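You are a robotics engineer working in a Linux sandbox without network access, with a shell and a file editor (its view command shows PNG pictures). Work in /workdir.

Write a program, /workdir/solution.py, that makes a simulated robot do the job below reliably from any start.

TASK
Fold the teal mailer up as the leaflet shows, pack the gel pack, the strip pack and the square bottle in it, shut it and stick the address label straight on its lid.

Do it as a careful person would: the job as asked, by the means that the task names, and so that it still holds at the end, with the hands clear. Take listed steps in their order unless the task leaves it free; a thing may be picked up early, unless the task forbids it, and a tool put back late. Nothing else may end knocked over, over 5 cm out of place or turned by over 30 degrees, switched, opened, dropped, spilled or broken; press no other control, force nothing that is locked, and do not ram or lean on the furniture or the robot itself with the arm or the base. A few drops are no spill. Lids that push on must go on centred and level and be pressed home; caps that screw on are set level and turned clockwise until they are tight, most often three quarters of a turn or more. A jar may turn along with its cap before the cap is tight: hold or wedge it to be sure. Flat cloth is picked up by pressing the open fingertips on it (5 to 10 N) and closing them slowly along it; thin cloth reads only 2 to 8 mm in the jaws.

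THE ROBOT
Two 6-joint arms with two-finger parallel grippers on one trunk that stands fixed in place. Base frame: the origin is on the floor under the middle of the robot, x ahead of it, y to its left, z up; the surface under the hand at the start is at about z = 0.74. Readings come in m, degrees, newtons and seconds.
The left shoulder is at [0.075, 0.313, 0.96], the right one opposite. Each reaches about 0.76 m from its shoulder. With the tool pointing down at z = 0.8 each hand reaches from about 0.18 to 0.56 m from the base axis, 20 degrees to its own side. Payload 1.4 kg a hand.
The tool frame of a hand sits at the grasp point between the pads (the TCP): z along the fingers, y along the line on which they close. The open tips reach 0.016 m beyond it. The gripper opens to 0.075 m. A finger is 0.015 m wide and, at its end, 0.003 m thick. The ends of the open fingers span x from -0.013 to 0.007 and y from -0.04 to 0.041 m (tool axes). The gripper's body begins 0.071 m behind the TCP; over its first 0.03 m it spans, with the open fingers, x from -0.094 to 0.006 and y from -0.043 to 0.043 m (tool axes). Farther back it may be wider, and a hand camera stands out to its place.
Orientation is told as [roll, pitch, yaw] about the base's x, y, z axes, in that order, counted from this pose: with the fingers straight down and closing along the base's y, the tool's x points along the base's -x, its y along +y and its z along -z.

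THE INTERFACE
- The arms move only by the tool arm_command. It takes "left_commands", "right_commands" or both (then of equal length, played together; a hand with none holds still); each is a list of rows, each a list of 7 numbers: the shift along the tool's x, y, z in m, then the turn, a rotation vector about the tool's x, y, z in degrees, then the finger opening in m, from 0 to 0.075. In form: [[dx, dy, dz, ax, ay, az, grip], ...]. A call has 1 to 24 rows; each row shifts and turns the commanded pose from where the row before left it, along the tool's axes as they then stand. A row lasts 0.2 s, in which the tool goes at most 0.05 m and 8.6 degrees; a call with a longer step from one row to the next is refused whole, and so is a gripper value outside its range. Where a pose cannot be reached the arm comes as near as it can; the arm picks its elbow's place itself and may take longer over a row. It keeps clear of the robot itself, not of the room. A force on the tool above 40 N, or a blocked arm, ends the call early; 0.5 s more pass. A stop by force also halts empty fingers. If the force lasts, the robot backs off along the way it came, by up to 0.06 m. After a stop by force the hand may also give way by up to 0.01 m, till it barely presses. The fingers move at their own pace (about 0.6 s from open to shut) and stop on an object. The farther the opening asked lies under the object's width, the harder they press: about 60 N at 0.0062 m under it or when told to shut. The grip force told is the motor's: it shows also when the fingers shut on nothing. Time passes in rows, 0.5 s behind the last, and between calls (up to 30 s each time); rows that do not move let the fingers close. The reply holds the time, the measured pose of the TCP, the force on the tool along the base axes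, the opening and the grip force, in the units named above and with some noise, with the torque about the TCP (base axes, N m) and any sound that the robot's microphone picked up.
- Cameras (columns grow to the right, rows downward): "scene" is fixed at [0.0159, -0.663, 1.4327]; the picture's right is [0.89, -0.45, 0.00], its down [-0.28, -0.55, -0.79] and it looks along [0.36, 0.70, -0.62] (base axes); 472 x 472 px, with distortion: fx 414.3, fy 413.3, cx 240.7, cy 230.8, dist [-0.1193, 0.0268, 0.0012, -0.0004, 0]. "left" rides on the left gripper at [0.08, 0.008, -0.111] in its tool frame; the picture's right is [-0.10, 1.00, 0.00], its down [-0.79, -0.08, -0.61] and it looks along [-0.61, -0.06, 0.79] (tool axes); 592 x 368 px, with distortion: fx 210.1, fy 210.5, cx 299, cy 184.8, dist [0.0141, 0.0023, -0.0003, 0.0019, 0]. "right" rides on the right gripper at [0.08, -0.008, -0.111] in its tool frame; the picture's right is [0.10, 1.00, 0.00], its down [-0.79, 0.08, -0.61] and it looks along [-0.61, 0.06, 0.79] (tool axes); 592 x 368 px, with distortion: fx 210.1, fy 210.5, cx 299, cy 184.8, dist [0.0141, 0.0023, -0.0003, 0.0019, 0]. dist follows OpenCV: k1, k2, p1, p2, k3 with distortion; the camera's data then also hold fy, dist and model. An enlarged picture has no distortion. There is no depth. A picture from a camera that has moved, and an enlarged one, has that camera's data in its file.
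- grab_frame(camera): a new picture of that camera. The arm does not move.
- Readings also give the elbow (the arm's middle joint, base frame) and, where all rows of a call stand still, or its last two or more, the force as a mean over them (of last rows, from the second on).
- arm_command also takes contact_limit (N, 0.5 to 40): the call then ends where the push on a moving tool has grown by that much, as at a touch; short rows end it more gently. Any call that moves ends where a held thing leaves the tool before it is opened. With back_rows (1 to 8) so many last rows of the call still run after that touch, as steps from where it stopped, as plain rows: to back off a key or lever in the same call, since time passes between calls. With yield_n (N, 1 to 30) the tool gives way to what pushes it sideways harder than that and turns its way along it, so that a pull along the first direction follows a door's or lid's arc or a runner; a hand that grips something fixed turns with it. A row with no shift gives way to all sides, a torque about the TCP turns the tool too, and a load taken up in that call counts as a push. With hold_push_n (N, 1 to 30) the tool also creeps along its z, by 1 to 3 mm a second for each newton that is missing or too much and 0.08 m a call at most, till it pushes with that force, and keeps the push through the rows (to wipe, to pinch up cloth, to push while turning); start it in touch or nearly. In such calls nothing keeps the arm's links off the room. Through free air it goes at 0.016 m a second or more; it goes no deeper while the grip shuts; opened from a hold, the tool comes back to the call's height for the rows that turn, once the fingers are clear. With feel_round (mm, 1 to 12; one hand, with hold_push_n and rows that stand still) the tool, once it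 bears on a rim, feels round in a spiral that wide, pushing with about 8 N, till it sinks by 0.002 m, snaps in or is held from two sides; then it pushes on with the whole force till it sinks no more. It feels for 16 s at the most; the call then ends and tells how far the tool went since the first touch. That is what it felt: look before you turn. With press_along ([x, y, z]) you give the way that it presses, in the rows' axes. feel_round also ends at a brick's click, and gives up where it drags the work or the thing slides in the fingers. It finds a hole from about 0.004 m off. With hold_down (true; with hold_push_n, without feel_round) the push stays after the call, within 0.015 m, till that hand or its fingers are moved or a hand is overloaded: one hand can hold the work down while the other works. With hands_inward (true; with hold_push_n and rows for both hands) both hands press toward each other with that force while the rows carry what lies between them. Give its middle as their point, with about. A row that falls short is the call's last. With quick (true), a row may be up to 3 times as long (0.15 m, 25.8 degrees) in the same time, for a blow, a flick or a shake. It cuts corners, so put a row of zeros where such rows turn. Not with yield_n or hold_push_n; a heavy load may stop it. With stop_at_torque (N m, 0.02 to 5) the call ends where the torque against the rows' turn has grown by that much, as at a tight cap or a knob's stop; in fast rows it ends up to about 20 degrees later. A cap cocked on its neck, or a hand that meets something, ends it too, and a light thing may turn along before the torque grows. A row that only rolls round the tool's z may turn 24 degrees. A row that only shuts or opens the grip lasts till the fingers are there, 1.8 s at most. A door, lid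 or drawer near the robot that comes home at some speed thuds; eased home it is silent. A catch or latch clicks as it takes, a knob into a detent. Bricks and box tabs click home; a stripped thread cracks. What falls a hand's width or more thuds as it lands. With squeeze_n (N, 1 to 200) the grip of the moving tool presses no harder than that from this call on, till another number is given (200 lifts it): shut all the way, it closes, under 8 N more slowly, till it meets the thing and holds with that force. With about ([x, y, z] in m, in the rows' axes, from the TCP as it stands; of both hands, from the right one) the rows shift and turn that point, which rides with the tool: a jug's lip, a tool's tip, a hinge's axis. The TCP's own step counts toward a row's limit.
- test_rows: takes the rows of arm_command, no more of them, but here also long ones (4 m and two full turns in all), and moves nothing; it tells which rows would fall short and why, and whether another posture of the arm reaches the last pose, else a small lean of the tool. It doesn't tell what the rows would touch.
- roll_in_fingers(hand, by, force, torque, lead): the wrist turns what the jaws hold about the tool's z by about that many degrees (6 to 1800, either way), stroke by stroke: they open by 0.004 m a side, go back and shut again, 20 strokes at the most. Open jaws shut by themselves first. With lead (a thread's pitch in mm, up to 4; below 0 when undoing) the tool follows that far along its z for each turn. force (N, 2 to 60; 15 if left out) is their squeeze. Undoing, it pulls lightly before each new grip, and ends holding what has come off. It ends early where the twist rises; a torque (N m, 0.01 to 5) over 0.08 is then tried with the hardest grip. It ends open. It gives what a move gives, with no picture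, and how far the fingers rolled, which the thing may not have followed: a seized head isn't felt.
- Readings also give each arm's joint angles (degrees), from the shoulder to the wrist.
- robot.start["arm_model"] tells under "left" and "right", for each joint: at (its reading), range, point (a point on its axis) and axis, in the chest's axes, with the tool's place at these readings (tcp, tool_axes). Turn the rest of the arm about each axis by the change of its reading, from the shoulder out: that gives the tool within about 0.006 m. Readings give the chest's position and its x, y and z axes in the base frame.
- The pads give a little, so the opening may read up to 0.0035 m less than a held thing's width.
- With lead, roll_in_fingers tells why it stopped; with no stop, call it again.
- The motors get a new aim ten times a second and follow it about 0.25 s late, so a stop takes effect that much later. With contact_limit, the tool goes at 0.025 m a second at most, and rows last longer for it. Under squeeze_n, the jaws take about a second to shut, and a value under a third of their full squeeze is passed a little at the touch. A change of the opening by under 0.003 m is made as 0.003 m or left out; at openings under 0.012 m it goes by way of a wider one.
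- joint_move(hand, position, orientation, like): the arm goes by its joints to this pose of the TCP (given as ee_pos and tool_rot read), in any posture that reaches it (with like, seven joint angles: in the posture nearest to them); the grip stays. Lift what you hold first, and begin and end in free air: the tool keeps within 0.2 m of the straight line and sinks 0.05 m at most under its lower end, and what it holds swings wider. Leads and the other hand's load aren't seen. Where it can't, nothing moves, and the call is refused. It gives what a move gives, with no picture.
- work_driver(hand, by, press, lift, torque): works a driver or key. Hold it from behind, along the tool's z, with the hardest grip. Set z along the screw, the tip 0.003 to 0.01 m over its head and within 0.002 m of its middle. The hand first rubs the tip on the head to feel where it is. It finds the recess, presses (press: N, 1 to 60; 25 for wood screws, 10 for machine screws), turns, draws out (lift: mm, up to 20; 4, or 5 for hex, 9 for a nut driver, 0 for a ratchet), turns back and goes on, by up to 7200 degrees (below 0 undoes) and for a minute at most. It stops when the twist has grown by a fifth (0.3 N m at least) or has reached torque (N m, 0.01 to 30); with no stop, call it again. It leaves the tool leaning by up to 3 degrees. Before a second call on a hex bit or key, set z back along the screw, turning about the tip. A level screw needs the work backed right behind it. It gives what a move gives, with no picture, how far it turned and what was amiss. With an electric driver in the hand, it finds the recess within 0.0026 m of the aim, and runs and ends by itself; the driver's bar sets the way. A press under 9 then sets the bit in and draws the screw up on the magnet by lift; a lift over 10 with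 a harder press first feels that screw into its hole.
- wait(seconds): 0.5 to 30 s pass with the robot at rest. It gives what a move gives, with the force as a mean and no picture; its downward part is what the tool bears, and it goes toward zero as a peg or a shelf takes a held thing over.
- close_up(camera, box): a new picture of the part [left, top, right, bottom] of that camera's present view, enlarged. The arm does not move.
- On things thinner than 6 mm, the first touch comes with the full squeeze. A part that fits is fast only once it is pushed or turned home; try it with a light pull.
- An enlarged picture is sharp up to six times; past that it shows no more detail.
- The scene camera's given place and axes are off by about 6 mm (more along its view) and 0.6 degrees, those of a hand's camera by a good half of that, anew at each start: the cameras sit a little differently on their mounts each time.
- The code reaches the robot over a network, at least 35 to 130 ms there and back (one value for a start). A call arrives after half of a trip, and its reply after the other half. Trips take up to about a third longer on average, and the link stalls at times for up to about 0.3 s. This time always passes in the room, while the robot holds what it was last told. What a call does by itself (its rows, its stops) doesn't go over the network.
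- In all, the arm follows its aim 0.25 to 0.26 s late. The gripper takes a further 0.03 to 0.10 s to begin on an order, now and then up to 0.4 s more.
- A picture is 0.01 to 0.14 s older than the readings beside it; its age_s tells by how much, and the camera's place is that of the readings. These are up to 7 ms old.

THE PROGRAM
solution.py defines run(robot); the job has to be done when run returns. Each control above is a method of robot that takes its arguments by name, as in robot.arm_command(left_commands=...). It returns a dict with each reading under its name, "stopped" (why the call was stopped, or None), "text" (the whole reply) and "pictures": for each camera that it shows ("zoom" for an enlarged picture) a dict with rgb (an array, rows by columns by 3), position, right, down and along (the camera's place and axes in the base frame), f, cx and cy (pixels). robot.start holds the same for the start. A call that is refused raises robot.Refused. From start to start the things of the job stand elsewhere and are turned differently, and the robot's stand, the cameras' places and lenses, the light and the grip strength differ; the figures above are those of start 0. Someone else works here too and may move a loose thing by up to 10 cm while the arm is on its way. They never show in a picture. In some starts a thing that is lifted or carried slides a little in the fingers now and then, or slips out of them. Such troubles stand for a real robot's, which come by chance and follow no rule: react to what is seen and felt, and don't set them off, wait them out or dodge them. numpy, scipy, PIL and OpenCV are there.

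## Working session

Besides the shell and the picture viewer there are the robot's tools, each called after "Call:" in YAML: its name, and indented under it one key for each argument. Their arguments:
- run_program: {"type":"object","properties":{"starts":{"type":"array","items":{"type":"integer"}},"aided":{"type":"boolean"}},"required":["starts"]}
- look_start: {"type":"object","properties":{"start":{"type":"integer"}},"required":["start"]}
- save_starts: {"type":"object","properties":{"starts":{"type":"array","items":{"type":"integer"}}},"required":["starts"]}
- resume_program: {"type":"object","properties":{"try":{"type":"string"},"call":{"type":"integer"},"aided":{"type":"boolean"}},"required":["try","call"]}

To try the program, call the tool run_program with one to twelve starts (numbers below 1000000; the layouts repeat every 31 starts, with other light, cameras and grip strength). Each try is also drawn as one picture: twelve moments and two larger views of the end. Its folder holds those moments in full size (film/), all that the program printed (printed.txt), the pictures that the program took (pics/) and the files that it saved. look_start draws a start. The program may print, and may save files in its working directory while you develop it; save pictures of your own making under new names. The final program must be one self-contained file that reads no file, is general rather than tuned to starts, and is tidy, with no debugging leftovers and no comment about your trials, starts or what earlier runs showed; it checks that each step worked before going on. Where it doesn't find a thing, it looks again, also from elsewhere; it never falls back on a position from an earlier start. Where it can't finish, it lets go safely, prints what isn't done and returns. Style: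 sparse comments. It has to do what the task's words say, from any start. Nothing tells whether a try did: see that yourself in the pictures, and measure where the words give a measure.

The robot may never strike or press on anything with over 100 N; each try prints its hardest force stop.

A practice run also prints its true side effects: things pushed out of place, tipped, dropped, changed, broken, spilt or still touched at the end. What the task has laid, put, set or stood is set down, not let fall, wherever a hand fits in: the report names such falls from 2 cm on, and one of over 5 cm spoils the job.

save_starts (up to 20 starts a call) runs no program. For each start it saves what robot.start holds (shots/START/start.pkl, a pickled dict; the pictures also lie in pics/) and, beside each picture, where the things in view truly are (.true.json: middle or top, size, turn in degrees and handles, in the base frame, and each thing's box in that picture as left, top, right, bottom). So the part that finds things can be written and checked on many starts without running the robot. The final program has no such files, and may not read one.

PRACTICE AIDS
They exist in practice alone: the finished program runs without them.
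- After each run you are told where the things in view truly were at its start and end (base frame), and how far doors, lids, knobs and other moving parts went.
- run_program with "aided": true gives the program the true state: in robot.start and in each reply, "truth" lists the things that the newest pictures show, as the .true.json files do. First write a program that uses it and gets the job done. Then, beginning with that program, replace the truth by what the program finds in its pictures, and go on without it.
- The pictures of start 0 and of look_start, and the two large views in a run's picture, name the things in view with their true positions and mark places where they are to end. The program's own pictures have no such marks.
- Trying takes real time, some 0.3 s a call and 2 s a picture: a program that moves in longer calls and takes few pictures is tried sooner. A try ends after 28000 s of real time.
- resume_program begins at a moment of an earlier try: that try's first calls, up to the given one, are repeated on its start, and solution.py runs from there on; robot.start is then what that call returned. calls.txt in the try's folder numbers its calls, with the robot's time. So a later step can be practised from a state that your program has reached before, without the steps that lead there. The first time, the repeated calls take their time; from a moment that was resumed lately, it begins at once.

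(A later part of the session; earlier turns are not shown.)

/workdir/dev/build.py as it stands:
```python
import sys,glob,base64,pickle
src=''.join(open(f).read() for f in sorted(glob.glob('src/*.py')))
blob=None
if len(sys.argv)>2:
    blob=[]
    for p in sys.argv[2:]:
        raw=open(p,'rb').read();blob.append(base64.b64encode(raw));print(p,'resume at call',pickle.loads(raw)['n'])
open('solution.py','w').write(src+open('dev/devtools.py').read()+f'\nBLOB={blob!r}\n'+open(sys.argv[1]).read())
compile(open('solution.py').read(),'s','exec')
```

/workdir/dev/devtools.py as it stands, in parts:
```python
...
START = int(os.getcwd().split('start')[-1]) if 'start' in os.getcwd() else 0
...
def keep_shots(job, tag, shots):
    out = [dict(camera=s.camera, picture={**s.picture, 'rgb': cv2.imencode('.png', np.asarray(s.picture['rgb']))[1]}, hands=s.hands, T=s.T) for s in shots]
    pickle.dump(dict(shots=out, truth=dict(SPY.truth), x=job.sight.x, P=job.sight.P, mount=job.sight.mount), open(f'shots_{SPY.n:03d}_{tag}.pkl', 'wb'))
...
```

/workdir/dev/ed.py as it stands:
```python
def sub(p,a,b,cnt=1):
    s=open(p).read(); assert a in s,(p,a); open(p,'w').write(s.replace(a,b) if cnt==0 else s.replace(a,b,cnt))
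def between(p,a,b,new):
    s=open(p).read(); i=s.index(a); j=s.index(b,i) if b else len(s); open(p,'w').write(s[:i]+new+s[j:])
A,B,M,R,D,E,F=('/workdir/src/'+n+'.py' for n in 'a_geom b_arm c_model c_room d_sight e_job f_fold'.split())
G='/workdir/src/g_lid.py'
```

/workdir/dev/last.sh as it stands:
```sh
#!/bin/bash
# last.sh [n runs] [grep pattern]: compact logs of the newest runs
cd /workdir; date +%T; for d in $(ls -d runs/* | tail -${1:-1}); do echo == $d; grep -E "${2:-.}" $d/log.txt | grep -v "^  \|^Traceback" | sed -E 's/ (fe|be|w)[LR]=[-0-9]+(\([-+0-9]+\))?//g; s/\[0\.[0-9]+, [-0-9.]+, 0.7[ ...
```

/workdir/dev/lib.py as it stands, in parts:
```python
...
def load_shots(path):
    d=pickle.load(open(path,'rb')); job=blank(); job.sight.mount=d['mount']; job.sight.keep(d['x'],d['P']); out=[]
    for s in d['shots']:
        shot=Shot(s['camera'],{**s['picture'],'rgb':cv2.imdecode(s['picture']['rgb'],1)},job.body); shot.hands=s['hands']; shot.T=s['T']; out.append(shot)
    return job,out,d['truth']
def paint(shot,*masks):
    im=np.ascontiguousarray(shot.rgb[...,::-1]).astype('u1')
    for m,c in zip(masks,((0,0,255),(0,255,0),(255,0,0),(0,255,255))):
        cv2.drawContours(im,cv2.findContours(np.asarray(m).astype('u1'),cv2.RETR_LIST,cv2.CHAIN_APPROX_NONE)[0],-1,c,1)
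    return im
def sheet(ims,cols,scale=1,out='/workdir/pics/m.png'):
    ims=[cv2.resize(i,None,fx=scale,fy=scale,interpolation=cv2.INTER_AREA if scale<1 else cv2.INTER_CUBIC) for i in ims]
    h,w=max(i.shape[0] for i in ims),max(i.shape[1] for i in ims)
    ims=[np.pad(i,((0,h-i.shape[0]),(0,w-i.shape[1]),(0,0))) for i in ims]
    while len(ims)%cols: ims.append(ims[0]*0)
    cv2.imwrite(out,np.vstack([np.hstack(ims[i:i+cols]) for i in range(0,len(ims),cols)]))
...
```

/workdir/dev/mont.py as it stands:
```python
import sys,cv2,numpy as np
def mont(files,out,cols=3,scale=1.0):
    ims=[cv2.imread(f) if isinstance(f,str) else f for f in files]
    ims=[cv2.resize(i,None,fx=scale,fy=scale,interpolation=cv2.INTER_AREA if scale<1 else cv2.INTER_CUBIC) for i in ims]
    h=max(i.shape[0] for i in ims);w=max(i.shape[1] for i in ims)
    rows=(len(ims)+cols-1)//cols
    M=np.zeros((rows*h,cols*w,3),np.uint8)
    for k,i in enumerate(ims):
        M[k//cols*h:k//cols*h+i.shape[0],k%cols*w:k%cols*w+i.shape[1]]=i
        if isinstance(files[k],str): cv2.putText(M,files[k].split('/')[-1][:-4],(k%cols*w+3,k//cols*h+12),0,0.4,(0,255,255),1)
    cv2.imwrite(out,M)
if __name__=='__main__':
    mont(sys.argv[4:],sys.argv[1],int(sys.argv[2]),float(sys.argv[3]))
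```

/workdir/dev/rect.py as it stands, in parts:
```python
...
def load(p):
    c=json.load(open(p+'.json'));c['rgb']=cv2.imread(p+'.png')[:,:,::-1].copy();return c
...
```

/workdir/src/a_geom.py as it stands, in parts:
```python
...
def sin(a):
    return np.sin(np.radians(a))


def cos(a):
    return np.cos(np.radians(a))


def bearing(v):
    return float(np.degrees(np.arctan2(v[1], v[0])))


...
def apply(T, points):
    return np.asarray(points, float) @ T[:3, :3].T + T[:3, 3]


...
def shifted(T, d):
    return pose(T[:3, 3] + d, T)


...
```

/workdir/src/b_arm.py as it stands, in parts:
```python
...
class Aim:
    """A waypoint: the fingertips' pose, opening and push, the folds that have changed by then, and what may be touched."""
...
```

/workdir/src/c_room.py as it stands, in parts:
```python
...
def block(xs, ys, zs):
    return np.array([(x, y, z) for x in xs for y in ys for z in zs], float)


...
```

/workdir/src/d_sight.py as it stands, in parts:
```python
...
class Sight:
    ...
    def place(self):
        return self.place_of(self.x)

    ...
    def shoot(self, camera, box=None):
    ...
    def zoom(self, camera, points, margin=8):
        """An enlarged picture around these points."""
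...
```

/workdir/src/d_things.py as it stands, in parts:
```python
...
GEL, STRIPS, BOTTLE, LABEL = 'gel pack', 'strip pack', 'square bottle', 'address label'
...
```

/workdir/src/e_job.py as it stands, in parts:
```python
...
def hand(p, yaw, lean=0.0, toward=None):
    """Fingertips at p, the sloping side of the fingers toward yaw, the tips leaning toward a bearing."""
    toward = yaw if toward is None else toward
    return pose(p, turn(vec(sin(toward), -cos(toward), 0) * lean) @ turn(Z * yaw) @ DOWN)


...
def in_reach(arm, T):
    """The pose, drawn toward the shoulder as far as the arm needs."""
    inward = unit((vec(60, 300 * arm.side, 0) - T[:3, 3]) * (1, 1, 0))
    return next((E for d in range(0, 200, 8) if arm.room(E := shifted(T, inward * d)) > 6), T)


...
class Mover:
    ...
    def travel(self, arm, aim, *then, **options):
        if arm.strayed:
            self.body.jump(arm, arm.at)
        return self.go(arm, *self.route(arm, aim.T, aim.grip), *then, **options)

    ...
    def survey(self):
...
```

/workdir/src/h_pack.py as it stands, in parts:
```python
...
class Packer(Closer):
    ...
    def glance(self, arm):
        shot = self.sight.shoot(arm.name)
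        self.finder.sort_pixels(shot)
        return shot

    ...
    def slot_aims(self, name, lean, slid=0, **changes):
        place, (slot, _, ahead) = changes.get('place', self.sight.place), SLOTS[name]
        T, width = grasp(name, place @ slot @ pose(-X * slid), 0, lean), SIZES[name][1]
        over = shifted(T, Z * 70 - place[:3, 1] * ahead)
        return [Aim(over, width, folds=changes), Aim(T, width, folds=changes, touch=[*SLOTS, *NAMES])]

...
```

View /workdir/pics/m.png

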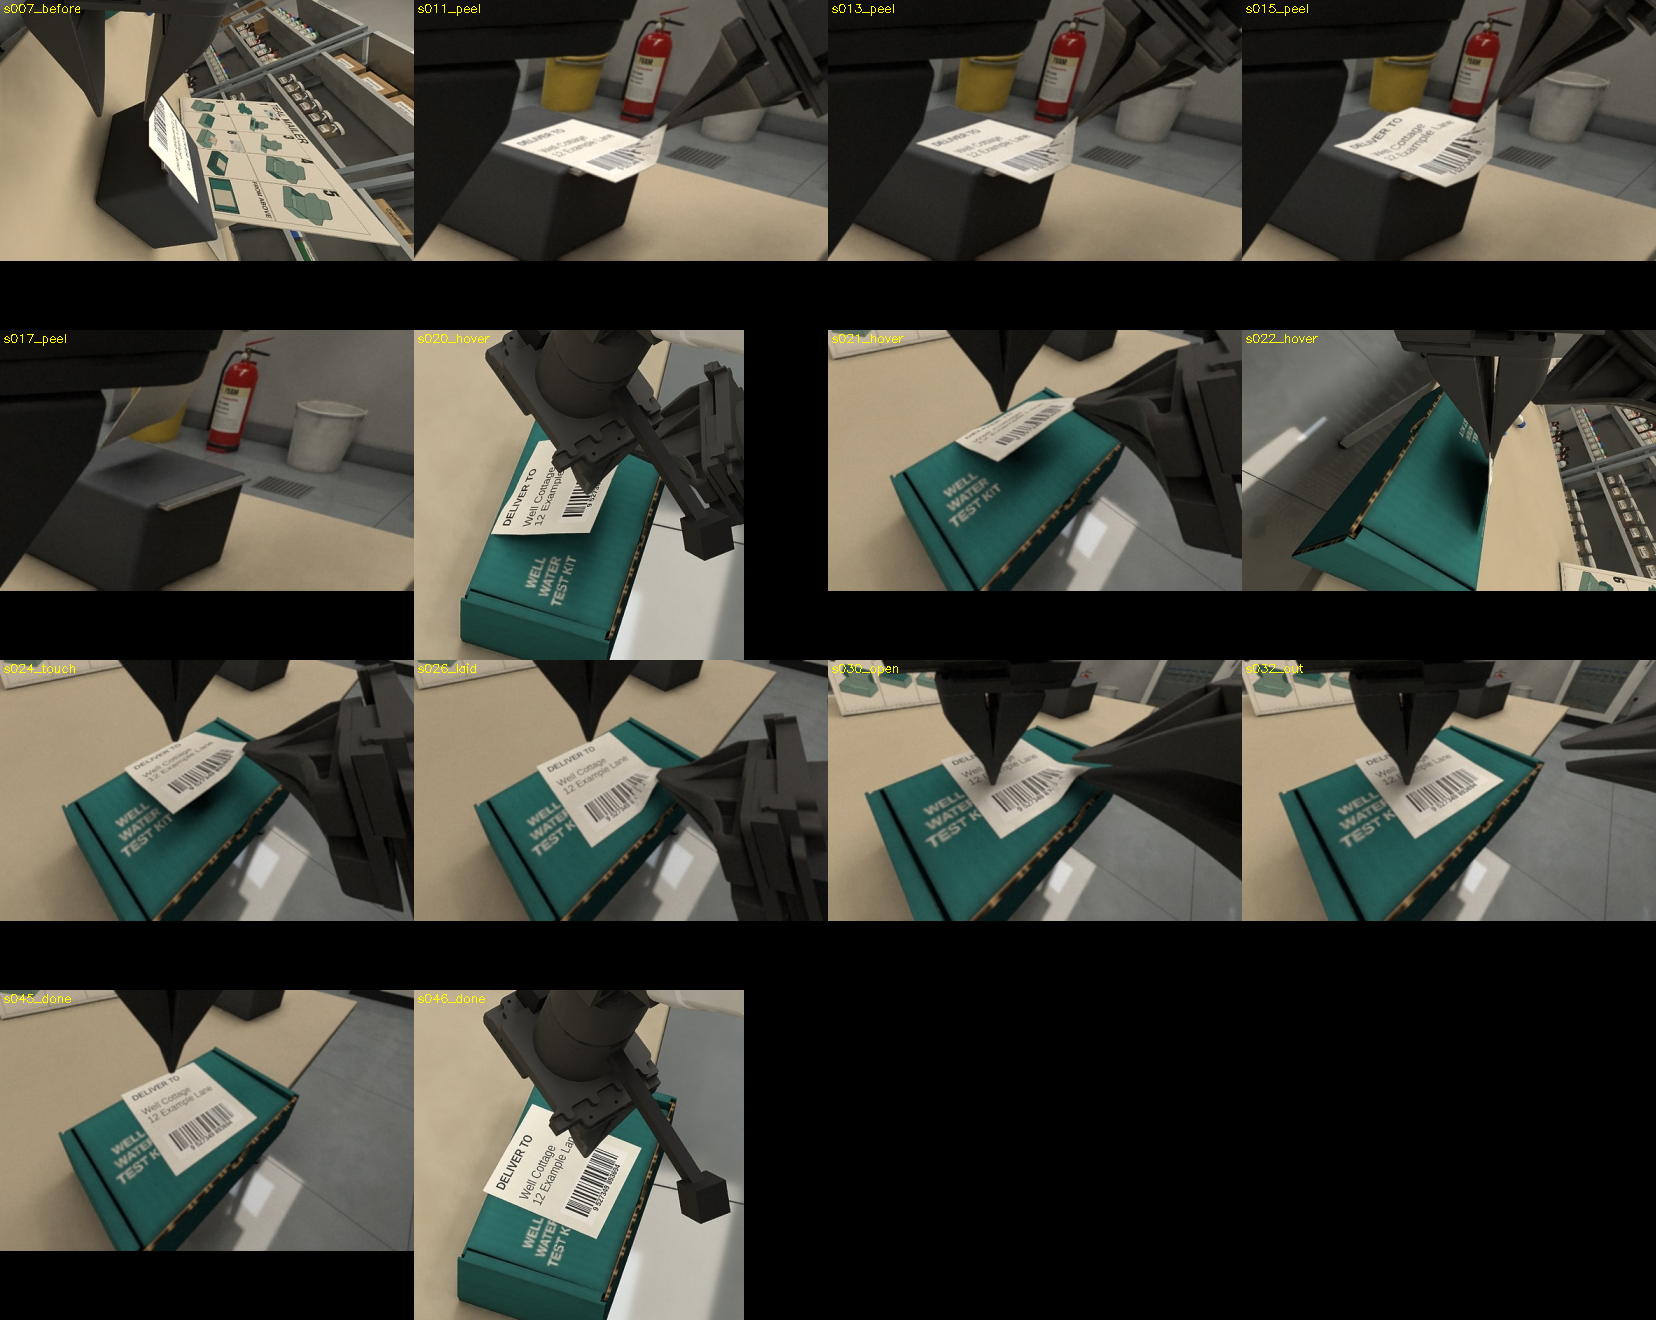

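```bash
cd /workdir; ls pics | head -40; ls runs/003*/pics runs/004*/pics 2>/dev/null | head -30; python3 - <<'E'
import json
d=json.load(open('/workdir/shots/0/pics/000_scene.true.json'))
for t in d: print(t)
E
```

```text
m.png
r.png
time_s
things
```

```bash
cd /workdir; cat > /tmp/e.py <<'E'
exec(open('/workdir/dev/ed.py').read())
H='/workdir/src/h_pack.py'
sub(H,"""        over = shifted(T, Z * 70 - place[:3, 1] * ahead)
""","""        over, changes = shifted(T, Z * 70 - place[:3, 1] * ahead), {**changes, 'back': 89, 'lid': 0}
""")
E
python3 /tmp/e.py; cat > exp/e55.py <<'E'
def experiment(job):
    job.survey()
    arm = job.right
    L = job.places[LABEL]
    shots = []
    for yaw, lean, h in ((0, 20, 90), (-40, 10, 70), (40, 25, 60)):
        ahead = bearing(L[:3, 3] - (60, -300, 0))
        T = in_reach(arm, hand(L[:3, 3] + (-20 * cos(ahead), -20 * sin(ahead), h), ahead + yaw, lean, ahead))
        job.travel(arm, Aim(T, 75), rest=1)
        shots += [job.glance(arm), job.sight.zoom('right', apply(L, block((-70, 70), (-70, 110), (0,))))]
    shots.append(job.sight.zoom('scene', apply(L, block((-70, 70), (-70, 110), (0,)))))
    keep_shots(job, 'label', shots)
    if START == 0 or True:
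        x = job.things['leaflet'][:, 0].min()
        job.travel(arm, Aim(in_reach(arm, hand((x - 170, -120, 900), 10, 75)), 75), rest=1)
        s = job.sight.shoot('right'); cv2.imwrite('s100_leaf.jpg', s.rgb[::-1, ::-1, ::-1].astype('u1'))
        for k, y in enumerate((-150, -50)):
            s = job.sight.zoom('right', block((x + 20,), (y - 60, y + 60), (750, 860)))
            cv2.imwrite(f's10{k+1}_leaf.jpg', s.rgb[::-1, ::-1, ::-1].astype('u1'))
E
python3 dev/build.py exp/e55.py
```

```text
(no output)
```

Call:
run_program:
  starts: [29,0,12]
  aided: true

```text
start 29: the program ran to its end; ended at 59 s after 44 calls; force stops 0; side effects: none; picture: runs/089_start29/film.png
truly, at the start (base frame, m): teal mailer middle [0.464, -0.009, 0.741], turned -81.0 degrees; gel pack middle [0.536, 0.409, 0.748], turned 38.0 degrees; teal mailer inside top [0.468, -0.008, 0.743], turned -81.0 degrees; strip pack middle [0.643, 0.301, 0.748], turned -40.0 degrees; square bottle middle [0.437, 0.296, 0.755], turned 99.0 degrees; address label middle [0.565, -0.284, 0.815], turned -126.0 degrees; teal mailer front wall middle [0.383, -0.023, 0.741], turned to 0.0 degrees (shut 90.0, open 0.0); teal mailer left inner wall middle [0.433, 0.18, 0.741], turned to 0.0 degrees (shut 90.0, open 0.0); teal mailer right front ear middle [0.403, -0.14, 0.741], turned to -0.0 degrees (shut 90.0, open 0.0); teal mailer left wall top middle [0.438, 0.149, 0.741], turned to 0.0 degrees (shut 90.0, open 0.0); teal mailer left front ear middle [0.364, 0.094, 0.741], turned to -0.0 degrees (shut 90.0, open 0.0); teal mailer left outer wall middle [0.443, 0.117, 0.741], turned to -0.0 degrees (shut 90.0, open 0.0); teal mailer right outer wall middle [0.485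, -0.135, 0.741], turned to -0.0 degrees (shut 90.0, open 0.0); teal mailer right wall top middle [0.491, -0.167, 0.741], turned to 0.0 degrees (shut 90.0, open 0.0); teal mailer left back ear middle [0.525, 0.121, 0.741], turned to 0.0 degrees (shut 90.0, open 0.0); teal mailer right inner wall middle [0.496, -0.198, 0.741], turned to 0.0 degrees (shut 90.0, open 0.0)
truly, at the end (base frame, m): teal mailer middle [0.464, -0.009, 0.741], turned -81.0 degrees; gel pack middle [0.536, 0.409, 0.748], turned 38.0 degrees; teal mailer inside top [0.468, -0.008, 0.743], turned -81.0 degrees; strip pack middle [0.643, 0.301, 0.748], turned -40.0 degrees; square bottle middle [0.437, 0.296, 0.755], turned 99.0 degrees; address label middle [0.565, -0.284, 0.815], turned -126.0 degrees; teal mailer right outer wall middle [0.485, -0.135, 0.741], turned to -0.0 degrees (shut 90.0, open 0.0); teal mailer right wall top middle [0.491, -0.167, 0.741], turned to 0.0 degrees (shut 90.0, open 0.0); teal mailer right front ear middle [0.403, -0.14, 0.741], turned to -0.0 degrees (shut 90.0, open 0.0); teal mailer right inner wall middle [0.496, -0.198, 0.741], turned to 0.0 degrees (shut 90.0, open 0.0); teal mailer right back ear middle [0.564, -0.113, 0.741], turned to 0.0 degrees (shut 90.0, open 0.0); teal mailer front wall middle [0.383, -0.023, 0.741], turned to 0.0 degrees (shut 90.0, open 0.0); teal mailer back wall middle [0.546, 0.005, 0.741], turned to -0.0 degrees (shut 90.0, open 0.0); teal mailer right lid wing middle [0.645, -0.089, 0.741], turned to 0.0 degrees (shut 90.0, open 0.0); label feeder middle [0.595, -0.306, 0.777], turned -126.0 degrees; teal mailer lid middle [0.626, 0.018, 0.741], turned to -0.0 degrees (shut 90.0, open 0.0)
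truly, parts that move: teal mailer front wall turns from 90 (shut) to 0 (open) degrees: 0 at the start, 0 to 0 on the way, 0 at the end; teal mailer left inner wall turns from 90 (shut) to 0 (open) degrees: 0 at the start, 0 to 0 on the way, 0 at the end; teal mailer right front ear turns from 90 (shut) to 0 (open) degrees: -0 at the start, -0 to -0 on the way, -0 at the end; teal mailer left wall top turns from 90 (shut) to 0 (open) degrees: 0 at the start, 0 to 0 on the way, 0 at the end; teal mailer left front ear turns from 90 (shut) to 0 (open) degrees: -0 at the start, -0 to -0 on the way, -0 at the end; teal mailer left outer wall turns from 90 (shut) to 0 (open) degrees: -0 at the start, -0 to -0 on the way, -0 at the end; teal mailer right outer wall turns from 90 (shut) to 0 (open) degrees: -0 at the start, -0 to -0 on the way, -0 at the end; teal mailer right wall top turns from 90 (shut) to 0 (open) degrees: 0 at the start, 0 to 0 on the way, 0 at the end

start 0: the program ran to its end; ended at 55 s after 44 calls; force stops 0; side effects: none; picture: runs/089_start0/film.png
truly, at the start (base frame, m): teal mailer middle [0.364, 0.006, 0.741], turned -101.0 degrees; gel pack middle [0.546, 0.207, 0.748], turned 161.0 degrees; teal mailer inside top [0.367, 0.005, 0.743], turned -101.0 degrees; strip pack middle [0.404, 0.346, 0.748], turned -76.0 degrees; square bottle middle [0.312, 0.286, 0.755], turned 113.0 degrees; address label middle [0.407, -0.37, 0.815], turned -76.0 degrees; teal mailer right outer wall middle [0.339, -0.119, 0.741], turned to -0.0 degrees (shut 90.0, open 0.0); teal mailer right front ear middle [0.261, -0.095, 0.741], turned to -0.0 degrees (shut 90.0, open 0.0); teal mailer right wall top middle [0.333, -0.151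, 0.741], turned to 0.0 degrees (shut 90.0, open 0.0); teal mailer front wall middle [0.282, 0.022, 0.741], turned to 0.0 degrees (shut 90.0, open 0.0); teal mailer right inner wall middle [0.327, -0.182, 0.741], turned to 0.0 degrees (shut 90.0, open 0.0); teal mailer right back ear middle [0.421, -0.126, 0.741], turned to 0.0 degrees (shut 90.0, open 0.0); teal mailer back wall middle [0.445, -0.01, 0.741], turned to -0.0 degrees (shut 90.0, open 0.0); teal mailer right lid wing middle [0.505, -0.132, 0.741], turned to 0.0 degrees (shut 90.0, open 0.0); teal mailer lid middle [0.525, -0.025, 0.741], turned to -0.0 degrees (shut 90.0, open 0.0); teal mailer left front ear middle [0.306, 0.138, 0.741], turned to -0.0 degrees (shut 90.0, open 0.0)
truly, at the end (base frame, m): teal mailer middle [0.364, 0.006, 0.741], turned -101.0 degrees; gel pack middle [0.546, 0.207, 0.748], turned 161.0 degrees; teal mailer inside top [0.367, 0.005, 0.743], turned -101.0 degrees; strip pack middle [0.404, 0.346, 0.748], turned -76.0 degrees; square bottle middle [0.312, 0.286, 0.755], turned 113.0 degrees; address label middle [0.407, -0.37, 0.815], turned -76.0 degrees; teal mailer tuck flap middle [0.601, -0.04, 0.741], turned to -0.0 degrees (shut 90.0, open 0.0); teal mailer right lid wing middle [0.505, -0.132, 0.741], turned to 0.0 degrees (shut 90.0, open 0.0); teal mailer lid middle [0.525, -0.025, 0.741], turned to -0.0 degrees (shut 90.0, open 0.0); mailer leaflet middle [0.803, -0.014, 0.873], turned -95.0 degrees; teal mailer right back ear middle [0.421, -0.126, 0.741], turned to 0.0 degrees (shut 90.0, open 0.0); teal mailer back wall middle [0.445, -0.01, 0.741], turned to -0.0 degrees (shut 90.0, open 0.0); teal mailer left inner wall middle [0.4, 0.194, 0.741],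 turned to 0.0 degrees (shut 90.0, open 0.0); teal mailer left front ear middle [0.306, 0.138, 0.741], turned to -0.0 degrees (shut 90.0, open 0.0); teal mailer left lid wing middle [0.546, 0.081, 0.741], turned to 0.0 degrees (shut 90.0, open 0.0); teal mailer left wall top middle [0.394, 0.163, 0.741], turned to 0.0 degrees (shut 90.0, open 0.0)
truly, parts that move: teal mailer right outer wall turns from 90 (shut) to 0 (open) degrees: -0 at the start, -0 to -0 on the way, -0 at the end; teal mailer right front ear turns from 90 (shut) to 0 (open) degrees: -0 at the start, -0 to -0 on the way, -0 at the end; teal mailer right wall top turns from 90 (shut) to 0 (open) degrees: 0 at the start, 0 to 0 on the way, 0 at the end; teal mailer front wall turns from 90 (shut) to 0 (open) degrees: 0 at the start, 0 to 0 on the way, 0 at the end; teal mailer right inner wall turns from 90 (shut) to 0 (open) degrees: 0 at the start, 0 to 0 on the way, 0 at the end; teal mailer right back ear turns from 90 (shut) to 0 (open) degrees: 0 at the start, 0 to 0 on the way, 0 at the end; teal mailer back wall turns from 90 (shut) to 0 (open) degrees: -0 at the start, -0 to -0 on the way, -0 at the end; teal mailer right lid wing turns from 90 (shut) to 0 (open) degrees: 0 at the start, 0 to 0 on the way, 0 at the end

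start 12: the program ran to its end; ended at 62 s after 44 calls; force stops 0; side effects: none; picture: runs/089_start12/film.png
truly, at the start (base frame, m): teal mailer middle [0.48, -0.122, 0.741], turned -117.0 degrees; gel pack middle [0.746, 0.212, 0.748], turned -104.0 degrees; teal mailer inside top [0.484, -0.124, 0.743], turned -117.0 degrees; strip pack middle [0.541, 0.177, 0.748], turned -111.0 degrees; square bottle middle [0.542, 0.329, 0.755], turned -148.0 degrees; address label middle [0.474, -0.426, 0.815], turned -120.0 degrees; label feeder middle [0.506, -0.444, 0.777], turned -120.0 degrees; teal mailer right inner wall middle [0.394, -0.294, 0.741], turned to 0.0 degrees (shut 90.0, open 0.0); manifold lid middle [0.443, 0.674, 0.765], turned -90.0 degrees; teal mailer right wall top middle [0.409, -0.265, 0.741], turned to 0.0 degrees (shut 90.0, open 0.0); teal mailer right outer wall middle [0.423, -0.236, 0.741], turned to -0.0 degrees (shut 90.0, open 0.0); teal mailer right front ear middle [0.354, -0.192, 0.741], turned to -0.0 degrees (shut 90.0, open 0.0); teal mailer right back ear middle [0.5, -0.265, 0.741], turned to 0.0 degrees (shut 90.0, open 0.0); stopcock holder middle [0.55, 0.69, 0.748], turned -90.0 degrees; teal mailer right lid wing middle [0.579, -0.293, 0.741], turned to 0.0 degrees (shut 90.0, open 0.0)
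truly, at the end (base frame, m): teal mailer middle [0.48, -0.122, 0.741], turned -117.0 degrees; gel pack middle [0.746, 0.212, 0.748], turned -104.0 degrees; teal mailer inside top [0.484, -0.124, 0.743], turned -117.0 degrees; strip pack middle [0.541, 0.177, 0.748], turned -111.0 degrees; square bottle middle [0.542, 0.329, 0.755], turned -148.0 degrees; address label middle [0.474, -0.426, 0.815], turned -120.0 degrees; mailer leaflet middle [0.902, -0.201, 0.873], turned -84.0 degrees; teal mailer left lid wing middle [0.676, -0.1, 0.741], turned to 0.0 degrees (shut 90.0, open 0.0); teal mailer tuck flap middle [0.697, -0.231, 0.741], turned to -0.0 degrees (shut 90.0, open 0.0); teal mailer lid middle [0.627, -0.196, 0.741], turned to -0.0 degrees (shut 90.0, open 0.0); teal mailer left back ear middle [0.606, -0.053, 0.741], turned to 0.0 degrees (shut 90.0, open 0.0); teal mailer back wall middle [0.555, -0.16, 0.741], turned to -0.0 degrees (shut 90.0, open 0.0); teal mailer right lid wing middle [0.579, -0.293, 0.741], turned to 0.0 degrees (shut 90.0, open 0.0); teal mailer left outer wall middle [0.537, -0.008, 0.741], turned to -0.0 degrees (shut 90.0, open 0.0); teal mailer left wall top middle [0.552, 0.021, 0.741], turned to 0.0 degrees (shut 90.0, open 0.0); teal mailer left inner wall middle [0.566, 0.049, 0.741], turned to 0.0 degrees (shut 90.0, open 0.0)
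truly, parts that move: teal mailer right inner wall turns from 90 (shut) to 0 (open) degrees: 0 at the start, 0 to 0 on the way, 0 at the end; teal mailer right wall top turns from 90 (shut) to 0 (open) degrees: 0 at the start, 0 to 0 on the way, 0 at the end; teal mailer right outer wall turns from 90 (shut) to 0 (open) degrees: -0 at the start, -0 to -0 on the way, -0 at the end; teal mailer right front ear turns from 90 (shut) to 0 (open) degrees: -0 at the start, -0 to -0 on the way, -0 at the end; teal mailer right back ear turns from 90 (shut) to 0 (open) degrees: 0 at the start, 0 to 0 on the way, 0 at the end; teal mailer right lid wing turns from 90 (shut) to 0 (open) degrees: 0 at the start, 0 to 0 on the way, 0 at the end; teal mailer front wall turns from 90 (shut) to 0 (open) degrees: 0 at the start, 0 to 0 on the way, 0 at the end; teal mailer back wall turns from 90 (shut) to 0 (open) degrees: -0 at the start, -0 to -0 on the way, -0 at the end
```

```bash
cd /workdir; rm -f pics/m.png; python3 dev/mont.py pics/m.png 3 1 runs/089_start0/s1*leaf.jpg runs/089_start29/s1*leaf.jpg; W=200 dev/last.sh 3 "label|missed"
```

```text
06:20:05
== runs/089_start0
[30] find address label 0.95 at [421.1 -366.8 75 ] off [14.1 3.2] 0.6
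== runs/089_start12
[30] find address label 0.58 at [479.6 -421.9 75 ] off [5.6 4.1] -178.6
== runs/089_start29
[30] find address label 0.86 at [571.9 -272.9 75 ] off [6.9 11.1] -88.0
```

View /workdir/pics/m.png

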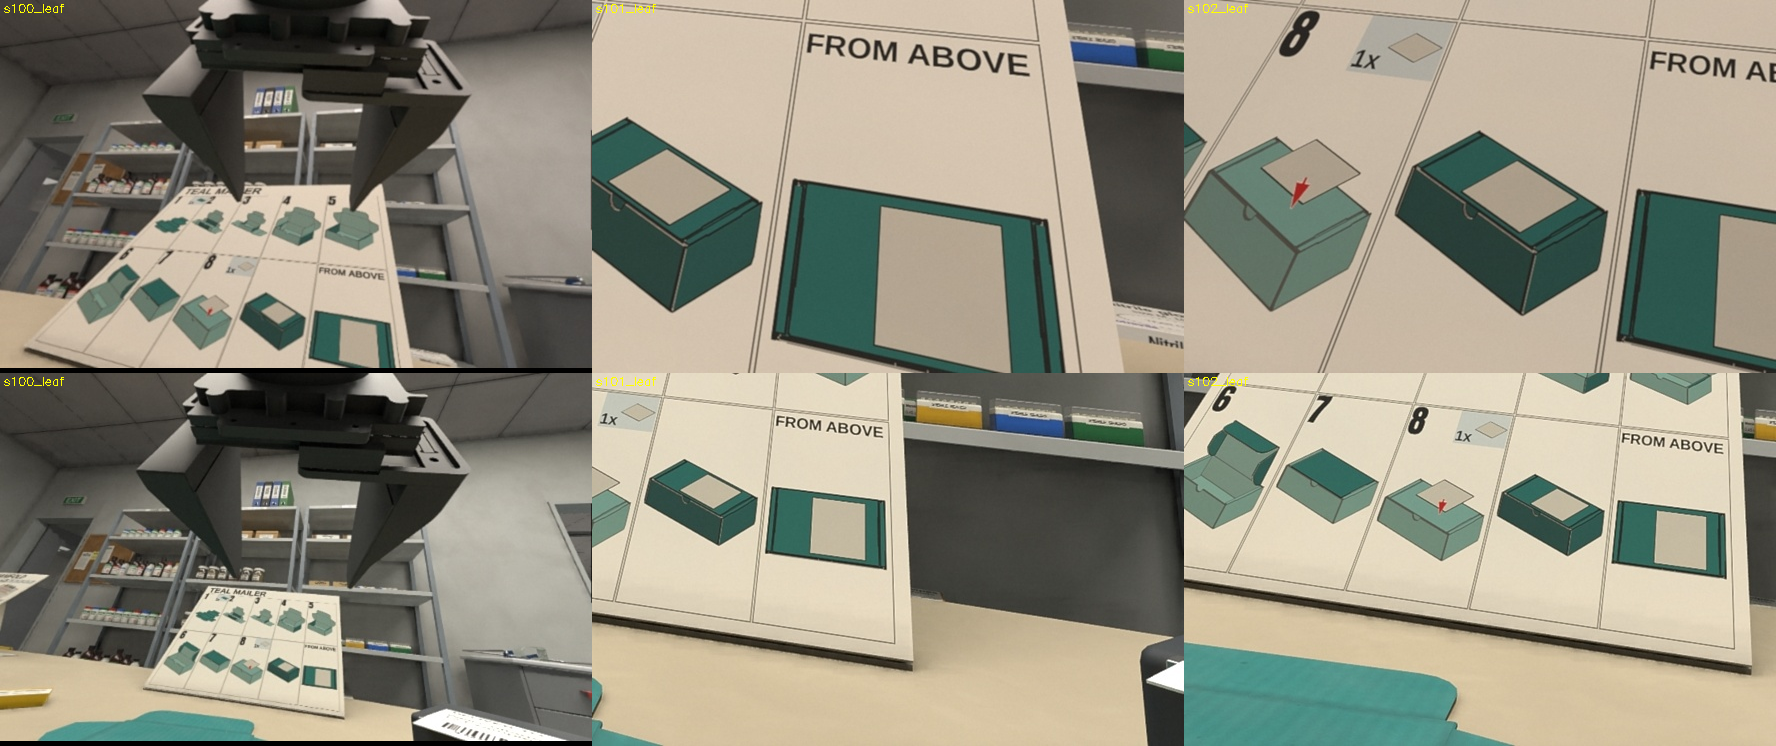

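```bash
cd /workdir; cat > /tmp/t.py <<'E'
import cv2,numpy as np
for f in ('089_start29/s101','089_start12/s101','089_start12/s102','089_start29/s102'):
    im=cv2.imread(f'/workdir/runs/{f}_leaf.jpg').astype('f4'); b,g,r=cv2.split(im)
    dark=((r<0.6*np.percentile(r,80))).astype('u1')
    cs,h=cv2.findContours(dark,cv2.RETR_CCOMP,cv2.CHAIN_APPROX_NONE)
    for i,c in enumerate(cs):
        p=h[0][i][3]
        if p<0 or cv2.contourArea(c)<800: continue
        def quad(c):
            for e in np.arange(1,20):
                q=cv2.approxPolyDP(cv2.convexHull(c),e,True)[:,0]
                if len(q)<=4: break
            if len(q)!=4: return None
            m=q.mean(0); return q[np.argsort(np.arctan2(q[:,1]-m[1],q[:,0]-m[0]))].astype('f4')
        Q,q=quad(cs[p]),quad(c)
        if Q is None or q is None: continue
        H=cv2.getPerspectiveTransform(Q,np.array([(-100,56),(100,56),(100,-56),(-100,-56)],'f4'))
        o=cv2.perspectiveTransform(q[None],H)[0]
        print(f,Q.tolist(),o.round(1).tolist(),o.mean(0))
E
python3 /tmp/t.py
```

```text
089_start29/s101 [[179.0, 115.0], [291.0, 127.0], [294.0, 195.0], [174.0, 180.0]] [[-23.299999237060547, 47.900001525878906], [68.4000015258789, 45.5], [64.5, -47.79999923706055], [-27.200000762939453, -45.900001525878906]] [20.585022   -0.07637978]
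089_start29/s101 [[309.0, 0.0], [591.0, 0.0], [591.0, 78.0], [311.0, 47.0]] [[-84.0, -3.799999952316284], [-26.299999237060547, -2.799999952316284], [-20.899999618530273, -46.400001525878906], [-83.9000015258789, -54.70000076293945]] [-53.79516 -26.90442]
089_start29/s102 [[434.0, 127.0], [540.0, 140.0], [542.0, 205.0], [428.0, 190.0]] [[-25.299999237060547, 46.29999923706055], [66.30000305175781, 44.5], [63.70000076293945, -47.5], [-28.0, -43.900001525878906]] [19.201424   -0.16207981]
```

```bash
cd /workdir; cat > /tmp/t.py <<'E'
exec(open('/workdir/dev/lib.py').read())
ims=[]
for s in (0,12,29):
    job,shots,truth=load_shots(glob.glob(f'/workdir/runs/089_start{s}/shots_*_survey.pkl')[0])
    ims+=[paint(sh) for sh in shots if sh.camera=='right'][:2]
    job,shots,truth=load_shots(glob.glob(f'/workdir/runs/089_start{s}/shots_*_label.pkl')[0])
    ims+=[paint(shots[k]) for k in (0,3)]
    print(truth['address label'],truth.get('label feeder'))
sheet(ims,4,0.75)
E
rm -f pics/m.png; python3 /tmp/t.py
```

```text
{'name': 'address label', 'centre': [0.407, -0.37, 0.815], 'size': [0.092, 0.092, 0.0], 'yaw': -76.0, 'tilt': 0, 'foot_top_z': [0.814, 0.816]} {'name': 'label feeder', 'centre': [0.443, -0.361, 0.777], 'size': [0.12, 0.118, 0.075], 'yaw': -76.0, 'tilt': 0, 'foot_top_z': [0.74, 0.815]}
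{'name': 'address label', 'centre': [0.474, -0.426, 0.815], 'size': [0.092, 0.092, 0.0], 'yaw': -120.0, 'tilt': 0, 'foot_top_z': [0.814, 0.816]} {'name': 'label feeder', 'centre': [0.506, -0.444, 0.777], 'size': [0.12, 0.118, 0.075], 'yaw': -120.0, 'tilt': 0, 'foot_top_z': [0.74, 0.815]}
{'name': 'address label', 'centre': [0.565, -0.284, 0.815], 'size': [0.092, 0.092, 0.0], 'yaw': -126.0, 'tilt': 0, 'foot_top_z': [0.814, 0.816]} {'name': 'label feeder', 'centre': [0.595, -0.306, 0.777], 'size': [0.12, 0.118, 0.075], 'yaw': -126.0, 'tilt': 0, 'foot_top_z': [0.74, 0.815]}
```

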